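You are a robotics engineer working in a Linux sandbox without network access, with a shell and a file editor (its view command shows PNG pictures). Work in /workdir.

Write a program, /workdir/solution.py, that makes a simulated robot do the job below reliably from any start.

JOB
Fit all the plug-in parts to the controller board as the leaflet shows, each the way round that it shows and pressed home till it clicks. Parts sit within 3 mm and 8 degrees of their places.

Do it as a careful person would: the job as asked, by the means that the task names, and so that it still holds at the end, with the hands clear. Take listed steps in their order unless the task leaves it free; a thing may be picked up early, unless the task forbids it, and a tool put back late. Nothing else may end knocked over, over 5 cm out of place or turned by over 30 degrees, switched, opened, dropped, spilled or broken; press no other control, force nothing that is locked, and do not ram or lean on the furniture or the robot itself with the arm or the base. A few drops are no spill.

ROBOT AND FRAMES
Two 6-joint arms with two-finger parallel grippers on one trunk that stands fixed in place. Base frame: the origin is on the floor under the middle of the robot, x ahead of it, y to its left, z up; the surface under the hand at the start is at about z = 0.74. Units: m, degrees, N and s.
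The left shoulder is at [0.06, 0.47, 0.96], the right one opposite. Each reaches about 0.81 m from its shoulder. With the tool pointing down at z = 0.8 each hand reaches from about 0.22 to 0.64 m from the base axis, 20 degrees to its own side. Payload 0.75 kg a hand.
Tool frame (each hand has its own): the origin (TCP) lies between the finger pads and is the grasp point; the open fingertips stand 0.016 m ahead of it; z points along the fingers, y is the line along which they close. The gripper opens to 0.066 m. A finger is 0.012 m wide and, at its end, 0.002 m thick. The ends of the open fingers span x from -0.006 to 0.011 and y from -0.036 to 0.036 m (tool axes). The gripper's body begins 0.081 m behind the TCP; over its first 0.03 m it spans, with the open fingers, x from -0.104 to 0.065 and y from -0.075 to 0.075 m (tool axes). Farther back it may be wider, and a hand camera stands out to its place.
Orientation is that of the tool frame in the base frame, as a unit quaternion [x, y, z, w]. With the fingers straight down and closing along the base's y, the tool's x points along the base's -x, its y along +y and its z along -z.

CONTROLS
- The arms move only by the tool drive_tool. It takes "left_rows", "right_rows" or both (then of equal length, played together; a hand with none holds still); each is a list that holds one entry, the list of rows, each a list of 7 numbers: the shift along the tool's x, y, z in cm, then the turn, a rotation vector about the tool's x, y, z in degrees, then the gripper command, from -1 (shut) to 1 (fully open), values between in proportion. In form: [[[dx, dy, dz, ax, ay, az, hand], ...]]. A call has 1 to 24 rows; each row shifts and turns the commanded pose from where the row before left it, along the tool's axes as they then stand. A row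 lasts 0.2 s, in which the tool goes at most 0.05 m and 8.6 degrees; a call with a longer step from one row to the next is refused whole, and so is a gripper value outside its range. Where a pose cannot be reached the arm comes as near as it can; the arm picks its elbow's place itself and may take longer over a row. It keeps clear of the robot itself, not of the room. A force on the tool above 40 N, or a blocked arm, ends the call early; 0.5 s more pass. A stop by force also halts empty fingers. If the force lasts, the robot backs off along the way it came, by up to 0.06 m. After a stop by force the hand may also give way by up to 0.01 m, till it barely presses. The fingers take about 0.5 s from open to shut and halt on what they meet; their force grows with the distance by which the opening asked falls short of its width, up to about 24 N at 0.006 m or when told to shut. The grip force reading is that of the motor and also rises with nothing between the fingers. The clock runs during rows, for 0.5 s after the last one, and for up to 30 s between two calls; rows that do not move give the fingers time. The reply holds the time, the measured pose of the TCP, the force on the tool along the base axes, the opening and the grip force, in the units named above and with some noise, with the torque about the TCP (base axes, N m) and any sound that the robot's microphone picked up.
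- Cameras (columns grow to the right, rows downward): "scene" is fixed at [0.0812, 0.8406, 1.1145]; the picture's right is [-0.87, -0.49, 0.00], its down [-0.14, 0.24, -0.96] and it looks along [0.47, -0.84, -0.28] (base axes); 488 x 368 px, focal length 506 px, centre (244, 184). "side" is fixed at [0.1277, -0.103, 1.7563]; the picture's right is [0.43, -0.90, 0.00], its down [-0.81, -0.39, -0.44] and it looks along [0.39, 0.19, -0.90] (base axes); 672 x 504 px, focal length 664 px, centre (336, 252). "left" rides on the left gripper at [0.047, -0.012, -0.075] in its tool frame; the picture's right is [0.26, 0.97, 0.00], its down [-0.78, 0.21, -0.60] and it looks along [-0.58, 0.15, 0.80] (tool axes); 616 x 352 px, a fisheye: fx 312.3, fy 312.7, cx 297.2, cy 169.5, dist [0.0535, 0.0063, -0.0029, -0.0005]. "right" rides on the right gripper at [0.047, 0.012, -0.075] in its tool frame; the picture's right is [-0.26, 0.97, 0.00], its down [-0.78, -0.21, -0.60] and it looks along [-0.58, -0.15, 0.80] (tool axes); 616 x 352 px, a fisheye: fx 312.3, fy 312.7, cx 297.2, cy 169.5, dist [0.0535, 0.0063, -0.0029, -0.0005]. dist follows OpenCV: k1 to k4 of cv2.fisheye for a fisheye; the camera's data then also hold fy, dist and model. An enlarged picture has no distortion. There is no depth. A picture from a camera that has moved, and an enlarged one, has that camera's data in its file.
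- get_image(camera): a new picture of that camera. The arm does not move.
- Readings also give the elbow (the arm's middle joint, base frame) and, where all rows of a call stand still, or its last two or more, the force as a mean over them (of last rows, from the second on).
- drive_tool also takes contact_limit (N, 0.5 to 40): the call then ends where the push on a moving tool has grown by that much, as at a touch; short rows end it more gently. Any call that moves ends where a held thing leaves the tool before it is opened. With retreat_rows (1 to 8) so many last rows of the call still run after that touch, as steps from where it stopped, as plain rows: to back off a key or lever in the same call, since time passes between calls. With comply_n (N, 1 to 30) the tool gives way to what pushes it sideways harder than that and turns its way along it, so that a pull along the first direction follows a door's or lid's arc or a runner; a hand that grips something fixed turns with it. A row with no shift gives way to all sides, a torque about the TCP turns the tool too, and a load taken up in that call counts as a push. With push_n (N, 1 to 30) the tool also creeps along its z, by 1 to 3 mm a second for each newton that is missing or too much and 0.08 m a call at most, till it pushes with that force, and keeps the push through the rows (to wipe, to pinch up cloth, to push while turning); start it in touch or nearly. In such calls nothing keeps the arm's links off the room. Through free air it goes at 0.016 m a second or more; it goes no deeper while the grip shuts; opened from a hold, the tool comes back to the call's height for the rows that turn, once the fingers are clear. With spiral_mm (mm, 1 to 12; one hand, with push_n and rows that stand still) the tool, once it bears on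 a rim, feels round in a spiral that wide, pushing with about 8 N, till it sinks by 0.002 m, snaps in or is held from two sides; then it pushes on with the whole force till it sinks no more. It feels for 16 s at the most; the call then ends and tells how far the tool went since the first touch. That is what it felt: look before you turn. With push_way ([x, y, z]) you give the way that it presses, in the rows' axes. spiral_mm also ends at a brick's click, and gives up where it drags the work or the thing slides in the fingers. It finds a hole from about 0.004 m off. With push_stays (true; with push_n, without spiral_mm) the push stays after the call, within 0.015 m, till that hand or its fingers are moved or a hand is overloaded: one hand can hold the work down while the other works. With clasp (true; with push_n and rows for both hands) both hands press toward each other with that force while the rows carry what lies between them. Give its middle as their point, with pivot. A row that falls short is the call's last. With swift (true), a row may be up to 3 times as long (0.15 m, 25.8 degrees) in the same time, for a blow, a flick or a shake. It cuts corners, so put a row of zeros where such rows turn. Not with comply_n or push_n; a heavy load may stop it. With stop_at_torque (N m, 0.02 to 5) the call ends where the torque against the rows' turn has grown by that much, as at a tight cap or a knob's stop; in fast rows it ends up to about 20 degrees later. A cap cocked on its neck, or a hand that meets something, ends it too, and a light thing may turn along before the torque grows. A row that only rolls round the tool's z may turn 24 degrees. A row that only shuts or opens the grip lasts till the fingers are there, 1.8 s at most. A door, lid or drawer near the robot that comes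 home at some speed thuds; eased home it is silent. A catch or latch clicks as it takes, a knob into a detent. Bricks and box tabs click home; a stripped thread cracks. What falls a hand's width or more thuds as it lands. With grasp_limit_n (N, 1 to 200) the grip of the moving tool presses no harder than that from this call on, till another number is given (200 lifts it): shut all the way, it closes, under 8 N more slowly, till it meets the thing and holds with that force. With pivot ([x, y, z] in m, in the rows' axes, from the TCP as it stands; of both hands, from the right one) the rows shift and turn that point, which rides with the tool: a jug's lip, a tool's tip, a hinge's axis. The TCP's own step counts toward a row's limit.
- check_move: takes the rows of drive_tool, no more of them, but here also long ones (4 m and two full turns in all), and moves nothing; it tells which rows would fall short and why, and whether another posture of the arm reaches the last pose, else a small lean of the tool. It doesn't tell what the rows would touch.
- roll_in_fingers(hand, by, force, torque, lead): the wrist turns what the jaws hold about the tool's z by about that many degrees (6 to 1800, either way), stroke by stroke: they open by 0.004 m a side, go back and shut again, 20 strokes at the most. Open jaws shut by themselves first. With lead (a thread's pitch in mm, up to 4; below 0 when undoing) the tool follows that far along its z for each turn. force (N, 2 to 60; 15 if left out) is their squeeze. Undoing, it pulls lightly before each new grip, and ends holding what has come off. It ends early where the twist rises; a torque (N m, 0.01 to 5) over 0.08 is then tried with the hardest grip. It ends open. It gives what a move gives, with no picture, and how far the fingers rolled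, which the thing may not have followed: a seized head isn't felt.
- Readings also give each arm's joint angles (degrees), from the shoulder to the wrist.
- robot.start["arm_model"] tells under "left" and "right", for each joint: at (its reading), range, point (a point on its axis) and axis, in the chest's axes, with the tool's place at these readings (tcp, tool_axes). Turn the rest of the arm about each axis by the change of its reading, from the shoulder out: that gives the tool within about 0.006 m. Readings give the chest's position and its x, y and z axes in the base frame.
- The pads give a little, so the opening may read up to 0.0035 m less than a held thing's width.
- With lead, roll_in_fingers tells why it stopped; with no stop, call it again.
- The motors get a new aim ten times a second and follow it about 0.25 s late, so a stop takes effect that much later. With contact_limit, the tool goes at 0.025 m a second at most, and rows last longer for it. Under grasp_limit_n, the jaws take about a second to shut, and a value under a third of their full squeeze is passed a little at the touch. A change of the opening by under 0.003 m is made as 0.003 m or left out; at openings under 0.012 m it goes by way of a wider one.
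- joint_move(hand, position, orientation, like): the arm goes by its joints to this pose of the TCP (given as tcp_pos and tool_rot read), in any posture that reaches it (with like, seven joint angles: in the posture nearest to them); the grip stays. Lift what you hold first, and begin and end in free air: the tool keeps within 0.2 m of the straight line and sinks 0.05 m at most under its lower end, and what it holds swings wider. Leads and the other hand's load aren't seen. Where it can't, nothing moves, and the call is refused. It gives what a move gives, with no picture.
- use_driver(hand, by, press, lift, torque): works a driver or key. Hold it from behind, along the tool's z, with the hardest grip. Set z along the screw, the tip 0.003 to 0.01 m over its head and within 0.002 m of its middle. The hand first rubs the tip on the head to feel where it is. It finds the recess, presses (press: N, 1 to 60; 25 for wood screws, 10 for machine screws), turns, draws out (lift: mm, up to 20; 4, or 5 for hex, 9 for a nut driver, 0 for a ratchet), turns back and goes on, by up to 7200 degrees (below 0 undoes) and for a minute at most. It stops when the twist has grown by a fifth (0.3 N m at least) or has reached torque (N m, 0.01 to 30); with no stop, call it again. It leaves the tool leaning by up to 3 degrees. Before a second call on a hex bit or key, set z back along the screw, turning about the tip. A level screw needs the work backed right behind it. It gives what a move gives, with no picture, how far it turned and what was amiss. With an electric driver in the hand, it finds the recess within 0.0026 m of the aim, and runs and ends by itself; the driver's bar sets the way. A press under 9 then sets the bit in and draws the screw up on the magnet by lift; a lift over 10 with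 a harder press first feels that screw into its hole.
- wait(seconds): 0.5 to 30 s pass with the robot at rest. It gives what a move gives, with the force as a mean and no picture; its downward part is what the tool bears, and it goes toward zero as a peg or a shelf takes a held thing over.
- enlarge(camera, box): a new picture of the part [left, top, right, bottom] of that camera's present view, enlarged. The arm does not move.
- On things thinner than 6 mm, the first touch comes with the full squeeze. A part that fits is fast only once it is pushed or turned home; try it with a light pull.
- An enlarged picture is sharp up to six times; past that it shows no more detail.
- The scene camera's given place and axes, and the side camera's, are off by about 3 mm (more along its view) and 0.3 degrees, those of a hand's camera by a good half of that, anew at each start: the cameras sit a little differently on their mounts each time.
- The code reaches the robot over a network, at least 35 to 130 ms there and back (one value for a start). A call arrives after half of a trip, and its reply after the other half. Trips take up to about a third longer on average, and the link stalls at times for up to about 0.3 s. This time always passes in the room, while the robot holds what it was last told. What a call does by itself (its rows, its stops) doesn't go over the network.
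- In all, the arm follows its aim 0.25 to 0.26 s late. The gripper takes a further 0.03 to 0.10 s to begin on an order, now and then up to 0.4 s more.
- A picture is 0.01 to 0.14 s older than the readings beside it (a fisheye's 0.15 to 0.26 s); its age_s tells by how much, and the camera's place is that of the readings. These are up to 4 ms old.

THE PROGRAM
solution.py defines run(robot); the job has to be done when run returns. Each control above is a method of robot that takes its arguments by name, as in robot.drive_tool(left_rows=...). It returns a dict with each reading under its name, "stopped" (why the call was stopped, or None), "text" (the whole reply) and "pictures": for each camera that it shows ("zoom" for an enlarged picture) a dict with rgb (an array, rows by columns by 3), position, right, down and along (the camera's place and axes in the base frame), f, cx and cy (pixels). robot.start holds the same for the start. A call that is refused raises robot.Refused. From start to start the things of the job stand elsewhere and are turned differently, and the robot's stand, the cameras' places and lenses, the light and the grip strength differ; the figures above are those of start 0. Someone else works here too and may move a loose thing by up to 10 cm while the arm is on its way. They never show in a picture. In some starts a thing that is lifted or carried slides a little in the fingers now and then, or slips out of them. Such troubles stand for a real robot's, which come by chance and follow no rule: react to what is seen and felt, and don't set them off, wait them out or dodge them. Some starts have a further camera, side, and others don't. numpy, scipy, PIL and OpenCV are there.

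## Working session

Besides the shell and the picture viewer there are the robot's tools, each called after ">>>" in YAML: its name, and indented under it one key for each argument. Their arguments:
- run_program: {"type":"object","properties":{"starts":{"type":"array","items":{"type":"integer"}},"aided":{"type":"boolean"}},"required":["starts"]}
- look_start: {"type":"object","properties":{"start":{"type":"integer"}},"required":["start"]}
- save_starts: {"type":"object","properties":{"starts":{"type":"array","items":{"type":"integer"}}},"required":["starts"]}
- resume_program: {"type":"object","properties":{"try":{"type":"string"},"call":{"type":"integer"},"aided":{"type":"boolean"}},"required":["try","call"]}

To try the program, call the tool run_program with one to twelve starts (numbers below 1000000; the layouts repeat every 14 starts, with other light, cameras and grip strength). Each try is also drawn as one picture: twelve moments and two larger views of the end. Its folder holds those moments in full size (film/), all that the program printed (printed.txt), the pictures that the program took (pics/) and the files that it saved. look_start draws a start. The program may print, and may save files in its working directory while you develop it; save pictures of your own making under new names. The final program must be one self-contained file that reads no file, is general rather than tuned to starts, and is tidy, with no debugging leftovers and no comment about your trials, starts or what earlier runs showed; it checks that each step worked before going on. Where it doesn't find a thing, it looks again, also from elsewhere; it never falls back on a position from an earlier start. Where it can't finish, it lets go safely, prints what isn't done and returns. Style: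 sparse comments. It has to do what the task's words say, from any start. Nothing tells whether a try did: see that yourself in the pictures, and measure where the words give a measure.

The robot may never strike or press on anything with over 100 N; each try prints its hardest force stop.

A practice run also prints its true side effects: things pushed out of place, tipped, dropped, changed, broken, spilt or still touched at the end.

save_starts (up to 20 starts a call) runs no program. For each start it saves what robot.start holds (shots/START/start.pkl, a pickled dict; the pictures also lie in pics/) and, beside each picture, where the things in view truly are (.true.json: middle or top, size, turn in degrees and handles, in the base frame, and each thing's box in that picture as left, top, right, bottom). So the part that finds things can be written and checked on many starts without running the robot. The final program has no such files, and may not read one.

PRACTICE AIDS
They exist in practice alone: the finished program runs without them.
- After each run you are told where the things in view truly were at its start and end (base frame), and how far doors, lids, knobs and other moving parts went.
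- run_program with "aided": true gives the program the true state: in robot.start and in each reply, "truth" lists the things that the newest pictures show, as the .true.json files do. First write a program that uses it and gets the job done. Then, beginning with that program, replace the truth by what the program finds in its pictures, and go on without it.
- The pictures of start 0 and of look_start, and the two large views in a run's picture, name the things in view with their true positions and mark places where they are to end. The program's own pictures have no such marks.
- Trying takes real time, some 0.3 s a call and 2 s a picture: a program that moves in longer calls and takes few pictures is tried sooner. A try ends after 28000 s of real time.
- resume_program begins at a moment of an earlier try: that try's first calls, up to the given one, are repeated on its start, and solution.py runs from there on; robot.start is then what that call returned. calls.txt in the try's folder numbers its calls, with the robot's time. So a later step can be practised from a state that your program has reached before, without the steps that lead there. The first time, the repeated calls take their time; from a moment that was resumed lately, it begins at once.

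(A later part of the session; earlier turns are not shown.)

```bash
cd /workdir; cat src/models.py src/search.py
```

```text
# ---------------------------------------------------------------- the parts and the board (mm)

def pin_rows(n, length):
    solids = []
    for x in (9.5, -9.5):
        solids.append(box(x, 0, 6, 3.35, length, 9.5, 'black', 0.2, 0.7))
        solids += [box(x, (k - (n - 1) / 2) * 2.54, 0, 0.8, 0.8, 6, 'gold', 0, 0.25) for k in range(n)]
    return solids


def crosswise(solids):
    return [((a[1], a[0], a[2]), (b[1], b[0], b[2]), *rest) for a, b, *rest in solids]


def driver_solids(paint):
    return [box(0, 0, 9.5, 23, 30, 11.1, paint, 0.25), box(0, -2.05, 11.1, 8.9, 13.9, 13.6, 'black', 0.25),
            disc(0, 11.05, 11.1, 5.3, 14.6, 'white', 0.25)] + pin_rows(11, 27.8)


DRIVER_PAINTS = ('red', 'purple', 'blue', 'yellow')
SOLIDS = {paint + ' driver': driver_solids(paint) for paint in DRIVER_PAINTS}
SOLIDS.update({
    'heat sink': [box(0, 0, 1.8, 14, 14, 4.8, 'metal', 0.15)] + [box(x, 0, 0, 2, 14, 1.8, 'metal', 0.15) for x in (6, -6)] +
                 [box(k * 3.18, 0, 4.8, 1.28, 14, 16.7, 'metal', 0.15) for k in range(-2, 3)],
    'processor': [box(0, 0, 9.5, 51, 23, 11.1, 'teal', 0.25), box(2.95, 0, 11.1, 9.85, 9.8, 12.3, 'black', 0.25),
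                  box(-22.55, 0, 11.1, 7.4, 7.8, 14.5, 'metal', 0.4), box(16, 0, 11.1, 4.1, 4.1, 13.1, 'white', 0.25)] +
                 crosswise(pin_rows(19, 48.4)),
    'regulator': [box(0, 0, 9.5, 23, 25, 11.1, 'white', 0.25), box(0, -3.7, 11.1, 10.6, 11, 17.4, 'black', 1.2),
                  disc(0, 7.65, 11.1, 6.6, 18.5, 'metal', 0.5)] + pin_rows(9, 22.7),
    'relay': [box(0, 0, 7, 22, 16, 29, 'orange', 0.9)] + [box(x, 0, 0, 0.8, 9.4, 7, 'metal', 0.1, 0.6) for x in (7.5, -7.5)],
    'plug': [box(0, 0, 7, 22, 12, 21, 'green', 0.8), box(0, 0, 0, 19.6, 7.5, 7.8, 'green', 0.8)] +
            [box((k - 1.5) * 5.08, -6.02, 11.1, 3, 0.04, 15.1, 'black') for k in range(4)] +
            [disc((k - 1.5) * 5.08, 0, 21, 3.4, 21.04, 'metal') for k in range(4)],
    'knob': [disc(0, 0, 0, 18, 15.8, 'black', 0.5), disc(0, 0, -0.04, 6.4, 0, 'hole', 0, 2)],
    'stand': [box(0, 0, 0, 30, 16, 9, 'pink', 0.3), box(0, 0, 9, 16, 2.1, 9.04, 'black')],
})
SOLIDS.update({paint + ' fuse': [box(0, 0, 7, 19, 5, 19.2, paint, 0.7)] +
               [box(x, 0, 0, 5.6, 0.7, 7, 'metal', 0.1, 0.6) for x in (4.6, -4.6)] for paint in ('red', 'blue')})
PCB = 21.6


def board_solids():
    def patch(x, y, sx, sy, paint, layer=1):
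        return [box(x, y, PCB, sx, sy, PCB + 0.02 * layer, paint)]

    def socket(x, y, sx, sy, top, slot, paint='black', inside='black', weight=2):
        return [box(x, y, PCB, sx, sy, top, paint, 0.2), box(x, y, top, *slot, top + 0.04, inside, 0, weight)]

    solids = [box(0, 0, 0, 230, 155, 11.2, 'slate', 0.8, 0.3), box(0, 0, PCB - 1.6, 210, 135, PCB, 'pcb', 0.2)]
    for k, paint in enumerate(DRIVER_PAINTS):
        x = -80 + 40 * k
        solids += patch(x, 6, 29.2, 35.3, paint) + [disc(x, 17.26, PCB, 6.2, PCB + 0.04, 'white')]
        solids += socket(x, 53, 23.2, 11.3, 31.5, (20, 7.9), 'green', 'pcb', 1)
        for s in (9.5, -9.5):
            solids += socket(x + s, 6, 4.16, 29.5, 30.05, (1.4, 26.7))
    solids += patch(-66, -43, 58.1, 29.1, 'teal') + patch(-98.5, -43, 6.2, 9.3, 'white')
    solids += patch(-2, -43, 29.3, 30.4, 'white') + patch(-2, -47, 11, 11, 'black', 2) + [disc(-2, -35.5, PCB, 6.5, PCB + 0.04, 'grey')]
    for s in (1, -1):
        solids += socket(-66, -43 + s * 9.5, 49.85, 4.16, 30.05, (46.9, 1.4))
        solids += socket(-2 + s * 9.5, -43, 4.16, 24.4, 30.05, (1.4, 21.7))
        solids += socket(84 + s * 7.5, -43, 9.4, 17.4, 32.5, (1.6, 9.5))
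    for y, paint in ((50, 'red'), (10, 'blue')):
        solids += patch(84, y, 30.2, 16.3, paint) + socket(84, y, 21, 7.4, 31.5, (14.7, 1.4))
    return solids + [box(42, -43, PCB, 13.9, 13.9, 28.6, 'metal', 0.4), disc(42, -43, 28.6, 6, 40.6, 'metal', 0.6)]


SHAPES = {kind: Shape(solids) for kind, solids in SOLIDS.items()}
BOARD = Shape(board_solids())
BOARD_ROOM = Solid([box(0, 0, 0, 236, 161, 13, 'slate'), box(0, 0, 0, 214, 139, 24, 'pcb'), box(0, 0, 0, 200, 126, 55, 'pcb')])
MAT_TOP, TABLE = 0.752, 0.74


class Place:
    """Where a part goes: its pose on the board (mm), how deep it goes in, and the point to press it home by."""

    def __init__(self, kind, x, y, z, depth, top, turns=(0,), under=None):
        self.kind, self.depth, self.top, self.under = kind, depth / 1000, np.array(top) / 1000, under
        self.seat, self.turns = frame(None, np.array([x, y, z]) / 1000), frame(rz(np.array(turns) * RAD))
        self.filled = self.clicked = self.done = False
        self.failures, self.regrips, self.pokes, self.trouble = 0, 0, 0, 'not begun'

    def nearest(self, pose, like):
        """Of the poses that look the same as this one, the nearest to the other."""
        if self.kind == 'knob':
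            R = pose[:3, :3].T @ like[:3, :3]
            return pose @ frame(rz(np.arctan2(R[1, 0] - R[0, 1], R[0, 0] + R[1, 1])))
        return min(pose @ self.turns, key=lambda T: gap(T, like)[1])


def leaflet_places():
    """The places in the leaflet's order."""
    either = (0, 180)
    drivers = [Place(paint + ' driver', -80 + 40 * k, 6, 24.05, 6, (0, -0.5, 13.6)) for k, paint in enumerate(DRIVER_PAINTS)]
    return [*drivers,
            *(Place('heat sink', -80 + 40 * k, 3.95, 35.85, 1.8, (0, 0, 16.7), either, drivers[k]) for k in range(4)),
            Place('processor', -66, -43, 24.05, 6, (1.5, 0, 12.3)),
            Place('regulator', -2, -43, 24.05, 6, (0, -2, 17.4)),
            *(Place(paint + ' fuse', 84, y, 24.5, 7, (0, 0, 19.2), either) for paint, y in (('red', 50), ('blue', 10))),
            Place('relay', 84, -43, 25.5, 7, (0, 0, 29), either),
            *(Place('plug', -80 + 40 * k, 53, 24.5, 7, (0, 0, 21)) for k in range(4)),
            Place('knob', 42, -43, 28.4, 12.2, (0, 0, 15.8), range(0, 360, 20))]


# ---------------------------------------------------------------- finding a part's pose from scratch

def facing(d):
    """Camera axes that look along d."""
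    right = unit(np.cross(d, Z if abs(d[2]) < 0.9 else X))
    return np.stack([right, np.cross(d, right), d], 1)


def paint_odds(tints, paint):
    ground = np.max([likeness(tints, PAINT_NAMES.index(n)) for n in ('mat', 'table', 'wood')], 0)
    like = likeness(tints, paint)
    return like / (like + 0.7 * ground + 0.1)


def body_points(shape, eye, pitch):
    """Seen surface points with their paints, and points of a ring around the silhouette."""
    R = facing(unit(shape.middle - eye))
    n = int((np.linalg.norm(shape.size) * 0.55 + 0.003) / pitch)
    grid = np.stack(np.meshgrid(np.arange(-n, n + 1), np.arange(-n, n + 1)), -1) * pitch
    pts = (shape.middle + grid @ R[:, :2].T).reshape(-1, 3)
    depth = shape.hits(eye, pts - eye)
    first, hit = depth.argmin(1), np.isfinite(depth.min(1))
    mask = hit.reshape(grid.shape[:2]).astype(np.uint8)
    away = cv2.distanceTransform(1 - mask, cv2.DIST_L2, 3).ravel() * pitch
    ring = (away > 0.0013) & (away < 0.0013 + 1.3 * pitch)
    return eye + (pts[hit] - eye) * depth.min(1)[hit, None], shape.paint[first[hit]], pts[ring]


class Finder:
    """Outlines of a shape from all sides, to be tried against a picture."""
    SIDES, TURNS, SCALE, SIZE, RANGE = 260, 30, 1500, 144, 0.13

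    def __init__(self, shape):
        self.shape = shape
        self.paints = sorted(set(shape.paint))
        self.main = shape.paint[0]
        rng = np.random.default_rng(0)
        index, axes = [], []
        for i in range(self.SIDES):
            h = 1 - (2 * i + 1) / self.SIDES
            R = facing(np.array([np.sqrt(1 - h * h) * np.cos(i * 2.39996), np.sqrt(1 - h * h) * np.sin(i * 2.39996), h]))
            eye = shape.middle - self.RANGE * R[:, 2]

            def flat(p):
                c = (p - eye) @ R
                return (c[:, 0] + 1j * c[:, 1]) / c[:, 2] * self.RANGE * self.SCALE

            o = shape.outline(eye, 0.0012)
            pick = self.choose(o['weight'], 72)
            edge = flat(o['pts'][pick])
            run = flat(o['pts'][pick] + 1e-4 * units(shape.e1 - shape.e0)[o['e'][pick]]) - edge
            body, paint, ring = body_points(shape, eye, 0.0013)
            pick = rng.permutation(len(body))[np.arange(44) % len(body)]
            ring = ring[self.choose(np.ones(len(ring)), 24)]
            spots = np.concatenate([edge, flat(body[pick]), flat(ring)])
            for k in range(self.TURNS):
                a = 2 * np.pi * k / self.TURNS
                layer = np.concatenate([np.round((np.angle(run) + a + np.pi / 2) / np.pi * 8) % 8,
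                                        8 + np.searchsorted(self.paints, paint[pick]), np.full(24, 8 + len(self.paints))])
                z = spots * np.exp(1j * a) + (1 + 1j) * self.SIZE / 2
                index.append(((layer * self.SIZE + np.round(z.imag)) * self.SIZE + np.round(z.real)).astype(np.int32))
                axes.append(rz(a) @ R.T)
        self.index, self.axes = np.array(index), np.array(axes, np.float32)
        self.nearest = KDTree(self.axes.reshape(-1, 9))

    @staticmethod
    def choose(weights, n):
        total = np.cumsum(weights)
        return np.searchsorted(total, (np.arange(n) + 0.5) / n * total[-1])

    def guesses(self, view, point, axes):
        """The score and the middle of a part near the point, for each of these orientations."""
        eye = view.eye
        R = facing(unit(point - eye))
        grid = (np.stack(np.meshgrid(np.arange(self.SIZE), np.arange(self.SIZE)), -1) - self.SIZE / 2) / self.SCALE
        uv = view.project(point + grid @ R[:, :2].T)
        level = int(np.clip(np.log2(view.f / np.linalg.norm(point - eye) / self.SCALE), 0, 3))
        rgb = view.sample(uv, level)
        seen = view.inside(uv)
        gx, gy = cv2.Sobel(rgb, -1, 1, 0) / 4, cv2.Sobel(rgb, -1, 0, 1) / 4
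        xx, xy, yy = dot(gx, gx), dot(gx, gy), dot(gy, gy)
        jump = (xx + yy) / (rgb.mean(2) + 50) ** 2
        jump, angle = seen * jump / (jump + 0.15 ** 2), 0.5 * np.arctan2(2 * xy, xx - yy)
        layers = [cv2.GaussianBlur(cv2.dilate((jump * np.cos(angle - k * np.pi / 8) ** 8).astype(np.float32),
                                              np.ones((3, 3))), (0, 0), 0.8) for k in range(8)]
        tints = tint(rgb)
        layers += [np.where(seen, paint_odds(tints, p), 0.4) for p in self.paints]
        layers.append(1 - layers[8 + self.paints.index(self.main)])
        flat = (np.clip(layers, 0, 1) * 255).astype(np.uint8).ravel()
        moves = np.array([(x, y) for x in range(-12, 13, 2) for y in range(-12, 13, 2) if x * x + y * y <= 150])
        table = np.stack([np.roll(flat, -(y * self.SIZE + x)) for x, y in moves], 1)
        score = np.concatenate([table[self.index[k:k + 500]].sum(1, dtype=np.uint16) for k in range(0, len(self.index), 500)])
        score = score[self.nearest.query((R.T @ axes).reshape(-1, 9))[1]]
        return score.max(1) / 255 / self.index.shape[1], point + moves[score.argmax(1)] / self.SCALE @ R[:, :2].T


finder_of = lru_cache(2)(lambda kind: Finder(SHAPES[kind]))


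def colour_match(view, shape, T, others):
    """How well the paints of the shape at T agree with the picture, inside and around it, and over what area (mm2)."""
    body, paint, ring = body_points(shape, apply(inv(T), view.eye), 0.001)
    body, ring = apply(T, body), apply(T, ring)
    uv, around = view.project(body), view.project(ring)
    ok, free = view.inside(uv) & in_sight(view.eye, body, others), view.inside(around) & in_sight(view.eye, ring, others)
    if ok.sum() < 10 or free.sum() < 5:
        return 0.0, 1
    inner = np.maximum(paint_odds(tint(view.sample(uv[ok][None], 1)[0]), paint[ok]), 0.45 * (paint[ok] == METAL)).mean()
    leak = paint_odds(tint(view.sample(around[free][None], 1)[0]), shape.paint[0]).mean()
    return inner - 0.6 * leak, ok.sum()


LEVEL = np.diag([.004, .004, .0005, .3 * RAD, .3 * RAD, 12 * RAD])


def across(ray, shift, turn):
    """A spread for one picture, which tells little about depth."""
    spread = loose(shift, turn)
    spread[:3, :3] = facing(unit(ray)) * [shift, shift, 1e-4]
    return spread


class Sighting:
    """A part's pose as some pictures show it; score tells how well it fits, evidence how much of them it explains."""

    def __init__(self, views, kind, T, spread, others=(), levels=(3, 2, 2, 1, 1), count=160):
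        self.views, self.kind, self.others, self.spread = views, kind, others, spread
        self.pose, self.edges, length, _ = fit_pose(views, SHAPES[kind], T, spread, levels, others, count)
        colours, areas = np.transpose([colour_match(view, SHAPES[kind], self.pose, others) for view in views])
        self.score = self.edges + 0.5 * np.average(colours, weights=areas)
        self.evidence = (self.edges - 0.2) * length + 0.15 * (colours - 0.35) @ areas
        self.evidence += 0.12 * abs(self.evidence) * (spread is LEVEL)

    @property
    def middle(self):
        return apply(self.pose, SHAPES[self.kind].middle)

    def refined(self):
        return Sighting(self.views, self.kind, self.pose, self.spread, self.others, (1, 1, 0), 400)

    def unless(self, rival, margin):
        return rival if rival.evidence > self.evidence + margin * abs(self.evidence) else self

    def or_turned(self, margin=0.0):
        """This sighting, or the part another way round if that explains more."""
        shape = SHAPES[self.kind]
        turns = [R for R in Rotation.create_group('O').as_matrix() if np.abs(np.log(np.abs(R) @ shape.bulk / shape.bulk)).max() < 0.29]
        tried = [Sighting(self.views, self.kind, self.pose @ frame(R, shape.centre - R @ shape.centre), self.spread, self.others, (2, 2, 1))
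                 for R in turns if np.trace(R) < 2.9]
        return self.unless(best_of(tried, 2), margin)


def best_of(sightings, n):
    return max((s.refined() for s in sorted(sightings, key=lambda s: -s.evidence)[:n]), key=lambda s: s.evidence)


def unlike(axes, ranking, n):
    """The n best orientations that differ clearly from each other, a half turn aside."""
    used = []
    while len(used) < n:
        used.append(ranking.argmax())
        alike = (axes * axes[used[-1]]).sum(1)
        ranking = np.where(np.abs(alike[:, 0] + alike[:, 1]) + alike[:, 2] > 1 + 2 * np.cos(22 * RAD), -1, ranking)
    return used


def locate(views, kind, point, floor, others=()):
    """The best pose of any for a part that lies near the point, level on a floor of that height or any other way."""
    shape, finder = SHAPES[kind], finder_of(kind)
    eyes = np.array([view.eye for view in views])
    axes = facing(unit(point - eyes[0])) @ finder.axes
    scores, middles = map(np.array, zip(*(finder.guesses(view, point, axes) for view in views)))
    rays, tried = units(middles - eyes[:, None]), []

    def attempt(R, middle, spread):
        tried.append(Sighting(views, kind, frame(R, middle - R @ shape.middle), spread, others, (2, 2, 1, 1)))

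    level, upright = np.abs(axes[:, 2]).max(1) > np.cos(11 * RAD), axes[:, 2, 2] > 0.5
    for i in unlike(axes, scores.sum(0) * (level & upright), 2) + unlike(axes, scores.sum(0) * (level & ~upright), 4):
        k = np.abs(axes[i, 2]).argmax()
        R = rot(rotvec(axes[i]))
        R = rot(cross(R[:, k] * np.sign(R[2, k]), Z)) @ R
        spots = eyes + rays[:, i] * ((floor + ((shape.middle - shape.hull) @ R[2]).max() - eyes[:, 2]) / rays[:, i, 2])[:, None]
        for spot in spots if np.ptp(spots, axis=0).max() > 0.003 else [spots.mean(0)]:
            attempt(R, spot, LEVEL)
    for i in unlike(axes, scores.sum(0), 4):
        across = np.eye(3) - rays[:, i, :, None] * rays[:, i, None]
        attempt(rot(rotvec(axes[i])), np.linalg.solve(across.sum(0) + 1e-3 * np.eye(3), dot(across, eyes[:, None]).sum(0) + 1e-3 * point),
                loose(0.004, 12))
    return best_of(tried, 4).or_turned()
```

```bash
cd /workdir; cat src/hand.py src/arm.py
```

```text
# ---------------------------------------------------------------- the hand's shape

TIP = np.array([0.0035, 0, 0.0162])
# sections of a finger (mm): z, x from, x to, inner face, outer face
FINGER = np.array([(-78, -24, 24, 8, 27), (-52, -27, 30.5, 5, 27), (-38, -21, 29, 4.5, 24), (-25, -16, 20, 3.7, 18.5),
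                   (16.2, -1.3, 8.3, 0, 1.2)]) / 1000
# boxes of the left hand (mm): rail, camera and its bracket, spare mount and its bracket, wrist
BODY = np.array([(-24, 30, -76, 76, -104, -78), (41, 65, -24, 0, -93, -71), (25, 45, -17, -7, -92, -82),
                 (-106, -58, -24, 24, -140, -96), (-60, -22, -15, 15, -138, -100), (-25, 25, -27, 27, -215, -100)]) / 1000


def section(z):
    return [np.interp(z, FINGER[:, 0], FINGER[:, k]) for k in range(1, 5)]


def body_boxes(side):
    boxes = BODY.reshape(-1, 3, 2) * np.array([1, side, 1])[:, None]
    return boxes.min(2), boxes.max(2)


def finger_points(width):
    pts = []
    for t in (0, 2, 4, 7, 10, 14, 19, 25, 32, 40, 47, 54, 61, 68, 80):
        z = TIP[2] - t / 1000
        x0, x1, y0, y1 = section(z)
        pts += [(x, y, z) for x in np.linspace(x0, x1, 4) for y in (y0, y1)] + [(x, (y0 + y1) / 2, z) for x in (x0, x1) if t > 9]
    pts = np.array(pts) + Y * width / 2
    return np.concatenate([pts, pts * [1, -1, 1]])


@cache
def body_points_of(side):
    pts = []
    for lo, hi in zip(*body_boxes(side)):
        grid = np.stack(combinations(*(np.linspace(a, b, int((b - a) / 0.013) + 2) for a, b in zip(lo, hi))), 1)
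        rim = np.isclose(grid, lo) | np.isclose(grid, hi)
        pts.append(grid[(rim.sum(1) > 1) | np.isclose(grid[:, 2], hi[2])])
    return np.concatenate(pts)


def hand_points(width, side):
    return np.concatenate([finger_points(width), body_points_of(side)])


def room_at_fingers(pts, width, travel=0.0):
    """Distance of the nearest of the points (tool axes) from the fingers, which may open by so much more."""
    x, y, z = pts[..., 0], np.abs(pts[..., 1]) - width / 2, pts[..., 2]
    x0, x1, y0, y1 = section(z)
    return np.max([x0 - x, x - x1, y0 - y, y - y1 - travel / 2, z - TIP[2], FINGER[0, 0] - z], 0).min(-1)


def room_at_body(pts, side):
    return np.min([np.maximum(lo - pts, pts - hi).max(-1) for lo, hi in zip(*body_boxes(side))], 0).min(-1)


def hand_shape(width, side):
    """The hand as boxes, to tell what it hides."""
    solids = [(lo * 1000, hi * 1000, 'black', False) for lo, hi in zip(*body_boxes(side))]
    for z0, z1 in pairwise(TIP[2] + 0.0005 - np.array([68, 54, 42, 33, 26, 20, 15, 11, 7, 3.5, 0]) / 1000):
        x0, x1, _, y1 = np.array(section(z0)) * 1000
        y0 = section(z1)[2] * 1000 - 0.2
        solids += [box((x0 + x1) / 2, s * (width * 500 + (y0 + y1) / 2), z0 * 1000, x1 - x0 + 1, y1 - y0, z1 * 1000, 'black') for s in (1, -1)]
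    return Solid(solids)


def finger_mask(view, tool, width):
    """Zero where the fingers stand in the picture."""
    mask = np.ones(view.rgb.shape[:2], np.uint8)
    for side in (1, -1):
        rings = [[(x, side * (width / 2 + y), z) for x in (x0, x1) for y in (y0, y1)] for z, x0, x1, y0, y1 in FINGER[1:]]
        for a, b in pairwise(view.project(apply(tool, rings))):
            cv2.fillConvexPoly(mask, cv2.convexHull(np.clip(np.concatenate([a, b]), -3e4, 3e4).astype(np.int32)), 0)
    return cv2.erode(mask, np.ones((21, 21), np.uint8))


# ---------------------------------------------------------------- the arms

def camera_pose(pic):
    u, _, v = np.linalg.svd(np.stack([pic['right'], pic['down'], pic['along']], 1))
    return frame(u @ v, pic['position'])


def lever(r):
    """Maps a twist about a point to the twist about the point r away from it."""
    A = np.eye(6)
    A[:3, 3:] = np.cross(np.eye(3), r).T
    return A


class Setback(Exception):
    """A step did not work out."""


def pointing(azimuth, tilt, roll=0.0):
    """Tool axes that point down, tilted toward the azimuth, with the camera on the low side."""
    return rz(azimuth) @ ry(np.pi - tilt) @ rz(roll)


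class Arm:
    """One arm. Joint vectors are true angles; what the motors read lies off by the offset."""
    STIFFNESS = np.array([360, 270, 230, 110, 300, 20.0])

    def __init__(self, robot, name):
        self.robot, self.name = robot, name
        self.chain, self.motors = (Chain(robot.start['arm_model'][name], np.array(robot.start['chest position'])) for _ in range(2))
        self.side, self.offset, self.skew = np.sign(self.chain.shoulder[1]), self.chain.offset, np.eye(4)
        self.grip, self.sounds, self.load, self.adrift = 1.0, [], np.zeros((0, 3)), False
        self.lag = np.array([[0, 0, .28, 0], [0, .12, .25, .05], [0, .17, .18, .04], [0, .5, .15, 0], [0, .1, .2, 0], [0, 0, .25, 0]]) * RAD
        self.lag_doubt = np.array([np.diag([.1, s, .15, s / 2]) ** 2 for s in (0, .05, .08, .6, .6, .6)]) * RAD ** 2
        self.read(robot.start)
        self.aim = self.reading.copy()
        self.lens = robot.start['pictures'][name]
        self.mount = inv(self.told) @ camera_pose(self.lens)
        self.eye = self.mount[:3, 3]
        self.home = self.chain.ik(frame(pointing(-0.5 * self.side, 0.0), [0.3, 0.36 * self.side, 0.97]))

    def read(self, reply):
        self.reply = reply
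        self.sounds += [reply['heard']] if reply.get('heard') else []
        self.reading = np.array(self.value('joint angles'))[Chain.USED] * RAD
        self.told = blend(frame(Rotation.from_quat(self.value('tool_rot')).as_matrix()), self.motors.fk(self.reading), 0.6)
        self.note(self.value('tcp_pos'))

    def note(self, tcp):
        self.told[:3, 3] = tcp
        fine = self.motors.ik(self.told)
        if np.abs(fine - self.reading).max() < RAD:
            self.reading = fine

    def value(self, key):
        return self.reply[self.name + '_' + key]

    @property
    def q(self):
        return self.reading + self.offset

    @property
    def pose(self):
        return self.chain.fk(self.q)

    @property
    def width(self):
        return self.value('gripper_width')

    @property
    def widest(self):
        return max(self.width, 0.033 * (self.grip + 1))

    def lag_terms(self, q, way, torque=0.0):
        load = self.chain.load(q)
        return np.stack([np.ones(6), load, -way, -way * np.abs(load - torque)], 1)

    def aim_for(self, q, way, torque=0.0):
        """Where the motors must aim for the joints to come to rest at q, having moved that way against that torque."""
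        return q - self.offset - dot(self.lag, self.lag_terms(q, way, torque)) + torque / self.STIFFNESS

    def call(self, control, **arguments):
        try:
            return getattr(self.robot, control)(**arguments)
        except self.robot.Refused as refusal:
            raise Setback('%s was refused: %s' % (control, refusal)) from refusal

    def learn_lag(self, way):
        terms = self.lag_terms(self.q, way)
        for j in np.flatnonzero(np.abs(way) > 0.99):
            P, f = self.lag_doubt[j], terms[j]
            gain = P @ f / (f @ P @ f + (0.15 * RAD) ** 2)
            self.lag[j] += gain * np.clip(self.reading[j] - self.aim[j] - self.lag[j] @ f, -RAD, RAD)
            self.lag_doubt[j] = P - np.outer(gain, f @ P) + np.diag([(0.03 * RAD) ** 2, 0, 0, 0])

    def play(self, aims):
        """Send the motors through these aims, a row each. False if the robot stopped on the way."""
        aims = np.clip(aims, *self.motors.limits.T)
        rows, at = [], self.motors.fk(self.aim)
        for to in self.motors.fk(aims):
            d, a = gap(at, to)
            n = int(max(d / 0.048, a / (8.4 * RAD))) + 1
            for U in [blend(at, to, (i + 1) / n) for i in range(n)]:
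                step = inv(at) @ U
                rows.append([*(step[:3, 3] * 100).tolist(), *(rotvec(step) / RAD).tolist(), self.grip])
                at = U
        self.aim = aims[-1]
        for k in range(0, len(rows), 24):
            self.read(self.call('drive_tool', **{self.name + '_rows': [rows[k:k + 24]]}))
            self.adrift |= "robot's body" in self.reply['text']
            if self.reply['stopped']:
                self.aim, self.adrift = self.reading.copy(), True
                return False
        return True

    def jump(self, q):
        """A move by the joints, which also ties the commanded pose to a known one."""
        aim = self.aim_for(q, np.zeros(6))
        T = self.motors.fk(aim)
        self.read(self.call('joint_move', hand=self.name, position=T[:3, 3].tolist(), like=np.insert(aim / RAD, 2, 0).tolist(),
                            orientation=Rotation.from_matrix(T[:3, :3]).as_quat().tolist()))
        self.adrift = bool(self.reply['stopped'])
        self.aim = self.reading.copy() if self.adrift else aim

    def follow(self, path, rest=1):
        """Go through the postures, a row each, with the aims set ahead by the joints' friction."""
        way, last, run, aims = np.zeros(6), self.q, np.zeros(6), []
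        for q in path:
            step = q - last
            moves = np.abs(step) > 0.04 * RAD
            run = np.where(moves, np.where(np.sign(step) == way, run + step, step), run)
            way, last = np.where(moves, np.sign(step), way), np.where(moves, q, last)
            aims.append(self.aim_for(q, way))
        if not self.play(aims + aims[-1:] * rest):
            raise Setback('the %s arm was stopped' % self.name)
        if rest and np.abs(self.q - path[-1]).max() < 1.2 * RAD and self.aim[1] < self.motors.limits[1, 1]:
            self.learn_lag(way * (np.abs(run) > 1.2 * RAD))

    def sweep(self, a, b):
        """Postures between a and b, spaced to suit a row."""
        poses = self.chain.fk(np.linspace(a, b, 7))
        longest = 6 * np.max([gap(A, B) for A, B in pairwise(poses)], 0)
        n = int(max(longest[0] / 0.04, longest[1] / (7.5 * RAD), np.abs(b - a).max() / (12 * RAD))) + 1
        return list(np.linspace(a, b, n + 1)[1:])

    def straight(self, A, B, step):
        d, a = gap(A, B)
        n = int(max(d / step, a / (6 * RAD))) + 1
        return [self.chain.ik(blend(A, B, (i + 1) / n)) for i in range(n)]

    def line(self, T, step=0.01, rest=1):
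        path = self.straight(self.pose, T, step)
        if np.abs(np.diff([self.q] + path, axis=0)).max() > 30 * RAD:
            raise Setback('no straight way for the %s arm' % self.name)
        self.follow(path, rest)

    def settle(self, T, within, tries=4):
        """Correct the fingertips' place until it is that near; gives what is left of the miss."""
        bias = np.zeros(3)
        for k in range(tries + 1):
            miss = apply(self.pose, TIP) - apply(T, TIP)
            if np.linalg.norm(miss) < within or k == tries:
                return np.linalg.norm(miss)
            bias = np.clip(bias - 0.5 * miss * (k > 0), -0.003, 0.003)
            self.follow([self.chain.ik(shifted(T, bias))])

    def bearing(self, point):
        """The ways outward, sideways and up at a point, as rows."""
        outward = unit((point - self.chain.shoulder) * (X + Y))
        return np.array([outward, np.cross(Z, outward), Z])

    def come_down(self, T, point, bias):
        """Come down to T the same way again and again, each time set off against the miss, till the point stands true."""
        ways = self.bearing(point)
        steps = np.array([(0, 2, 3), (0, 2, 6), (0, 0, 6), (0, 0, 4), (0, 0, 2), (0, 0, 0)]) / 1000 @ ways
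        for k in range(8):
            self.follow(self.chain.ik(shifted(twist(bias, point) @ T, steps)))
            miss = np.r_[apply(self.pose @ inv(T), point) - point, rotvec(self.pose @ inv(T))]
            note('  down', f1(ways @ miss[:3] * 1e3), 'rot', f1(ways @ miss[3:] / RAD), 'bias', f1(ways @ bias[:3] * 1e3), f1(ways @ bias[3:] / RAD))
            if np.all(np.abs(np.r_[ways @ miss[:3] * 1000, miss[3:] / RAD]) < np.array([0.55, 0.35, 1.5, 1.2, 1.2, 0.7]) * (1 + k / 8)):
                break
            most = np.repeat([0.004, RAD], 3)
            bias[:] = np.clip(bias - miss * np.repeat([max(0.85 ** (2 * k + 1), 0.5), 0.5], 3), -most, most)

    def bear_down(self, T, force, point, heading):
        """Aim so that the tool, held up at T on its way along the heading, pushes straight down on the point."""
        q = self.chain.ik(T)
        J = self.chain.jacobian(q)
        torque = J.T @ np.concatenate([-force * Z, np.cross(point - T[:3, 3], -force * Z)])
        way = np.linalg.lstsq(J, np.r_[heading, 0, 0, 0], rcond=None)[0]
        aim = self.aim_for(q, np.clip(4 * way / np.abs(way).max(), -1, 1), torque)
        return self.play([(self.aim + aim) / 2, aim, aim])

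    def ease(self):
        """Take the push off."""
        self.play(np.linspace(self.aim, self.aim_for(self.q, np.zeros(6)), 5)[1:])

    def set_jaws(self, opening):
        self.grip = float(np.clip(opening / 0.033 - 1, -1, 1))

    def work_jaws(self, opening):
        self.set_jaws(opening)
        self.play([self.aim] * 3)

    def look(self, point, radius):
        """An enlarged picture from the hand's camera of what lies round the point."""
        c = apply(inv(self.pose @ self.skew @ self.mount), point)
        aside, lens = np.hypot(c[0], c[1]) + 1e-9, self.lens
        angle = np.arctan2(aside, c[2])
        size = np.array(lens['rgb'].shape[1::-1])
        half = int(np.clip(lens['f'] * np.arctan(radius / np.linalg.norm(c)), 52, 150))
        centre = np.array([lens['cx'], lens['cy']]) + lens['f'] * angle * (1 + lens['dist'][0] * angle ** 2) * c[:2] / aside
        centre = np.clip(centre, half, size - half).astype(int)
        for _ in range(3):
            time.sleep(0.2)  # a picture is older than the readings that come with it
            pic = self.call('enlarge', camera=self.name, box=[*(centre - half).tolist(), *(centre + half).tolist()])['pictures']['zoom']
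            if np.linalg.norm(pic['position'] - apply(self.told, self.eye)) < 0.0005:
                break
            note('  slip', self.name, f1((pic['position'] - apply(self.told, self.eye)) * 1e3))
            self.read(self.call('wait', seconds=0.5))
        self.note(pic['position'] - self.told[:3, :3] @ self.eye)
        mount = inv(self.motors.fk(self.reading)) @ camera_pose(pic)
        view = View(pic['rgb'], pic['f'], pic['cx'] - 0.5, pic['cy'] - 0.5, self.pose @ self.skew @ mount)
        view.arm, view.reading, view.mount = self, self.reading, mount
        return view


class Press:
    """Bears down on a point that rides with the tool, and steers it onto the upright through a goal."""

    def __init__(self, arm, point, goal, bias=0.0):
        self.arm, self.point, self.goal, self.ways = arm, apply(inv(arm.pose), point), goal, arm.bearing(goal)
        self.home, self.bias, self.last = shifted(arm.pose, goal - point), bias + np.zeros(3), np.ones(3)
        self.stopped = False
        arm.sounds.clear()

    @property
    def miss(self):
        return apply(self.arm.pose, self.point) - self.goal

    @property
    def clicked(self):
        return 'snap' in self.arm.sounds

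    def off(self, aside=0.0):
        return (self.miss - aside) * (X + Y)

    def step(self, force, aside=0.0, gain=0.4):
        miss, off = self.miss, self.off(aside)
        stuck = np.linalg.norm(miss - self.last) < 0.00015
        self.bias = np.clip(self.bias - gain * off * (1 + stuck * 0.0008 / (np.linalg.norm(off) + 0.0002)), -0.003, 0.003)
        self.last = miss
        T = shifted(self.home, aside + self.bias + max(miss[2] - 0.002, 0) * Z)
        self.stopped = not self.arm.bear_down(T, force, self.goal, -off - 0.002 * Z)
        note('  step', force, 'to', f1(self.radial(aside + 0 * miss)[:2]), 'bias', f1(self.radial(self.bias)[:2]), 'miss', f1(self.radial(self.miss)), 'F', f1(self.radial(self.arm.value('ft_force')) / 1e3), 'rot', f1(rotvec(self.arm.pose @ inv(self.home)) / RAD), 'sh %.1f' % (self.arm.aim[1] / RAD))


class Calibration:
    """Works out the joints' offsets, the cameras' seats and the robot's stand from sightings of the board."""
    ARM = np.concatenate([np.array([1.2, .6, .6, 3, 1.5, 2.5]) * RAD, [.0018] * 3, [.2 * RAD] * 3])
    STAND = np.array([.015, .015, .003, .4 * RAD, .4 * RAD, 4 * RAD])
    NOISE = np.diag([2e-4] * 3 + [.06 * RAD] * 3) ** 2

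    def __init__(self, arms, board):
        self.arms, self.board = arms, board
        self.x, self.sightings = np.zeros(30), []
        self.stiff = np.diag(np.concatenate([self.STAND, self.ARM, self.ARM]) ** -2.0)
        self.doubt = np.linalg.inv(self.stiff)

    def terms(self, arm, reading):
        """The tool's pose, and how the unknowns shift the seen board against the true one."""
        k = 6 + 12 * self.arms.index(arm)
        tool, middle = arm.chain.fk(reading + arm.offset), apply(self.board, BOARD.middle)
        J = np.zeros((6, 30))
        J[:, :6] = np.eye(6)
        J[:, k:k + 6] = lever(middle - tool[:3, 3]) @ arm.chain.jacobian(reading + arm.offset)
        J[:, k + 6:k + 12] = lever(middle - apply(tool, arm.eye)) @ np.kron(np.eye(2), tool[:3, :3])
        A = lever(middle - tool[:3, 3])
        return tool, J, A @ self.NOISE @ A.T

    def move_board(self, T):
        self.sightings = [(arm, reading, seen @ inv(self.board) @ T, cov) for arm, reading, seen, cov in self.sightings]
        self.board = T

    def spread(self, view):
        _, J, noise = self.terms(view.arm, view.reading)
        return np.linalg.cholesky(J @ self.doubt @ J.T + 4 * noise)

    def add(self, view, T, covariance):
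        self.sightings.append((view.arm, view.reading, view.mount @ inv(view.pose) @ T, covariance))
        for _ in range(3 if len(self.sightings) < 12 else 1):
            H, g = self.stiff.copy(), -self.stiff @ self.x
            for arm, reading, seen, cov in self.sightings[:16] + self.sightings[16:][-40:]:
                tool, J, noise = self.terms(arm, reading)
                U = tool @ arm.skew @ seen
                miss = np.concatenate([apply(U, BOARD.middle) - apply(self.board, BOARD.middle), rotvec(U @ inv(self.board))])
                W = np.linalg.inv(cov + noise)
                if seen is not self.sightings[-1][2]:
                    W = W / max(1, np.sqrt(miss @ W @ miss) / 4)
                H += J.T @ W @ J
                g -= J.T @ W @ miss
            self.doubt = np.linalg.inv(H)
            self.x += self.doubt @ g
            for arm, x in zip(self.arms, self.x[6:].reshape(2, 12)):
                arm.offset[:], arm.skew = x[:6], twist(x[6:], arm.eye)
                arm.chain.stand = twist(self.x[:6], apply(self.board, BOARD.middle))
```

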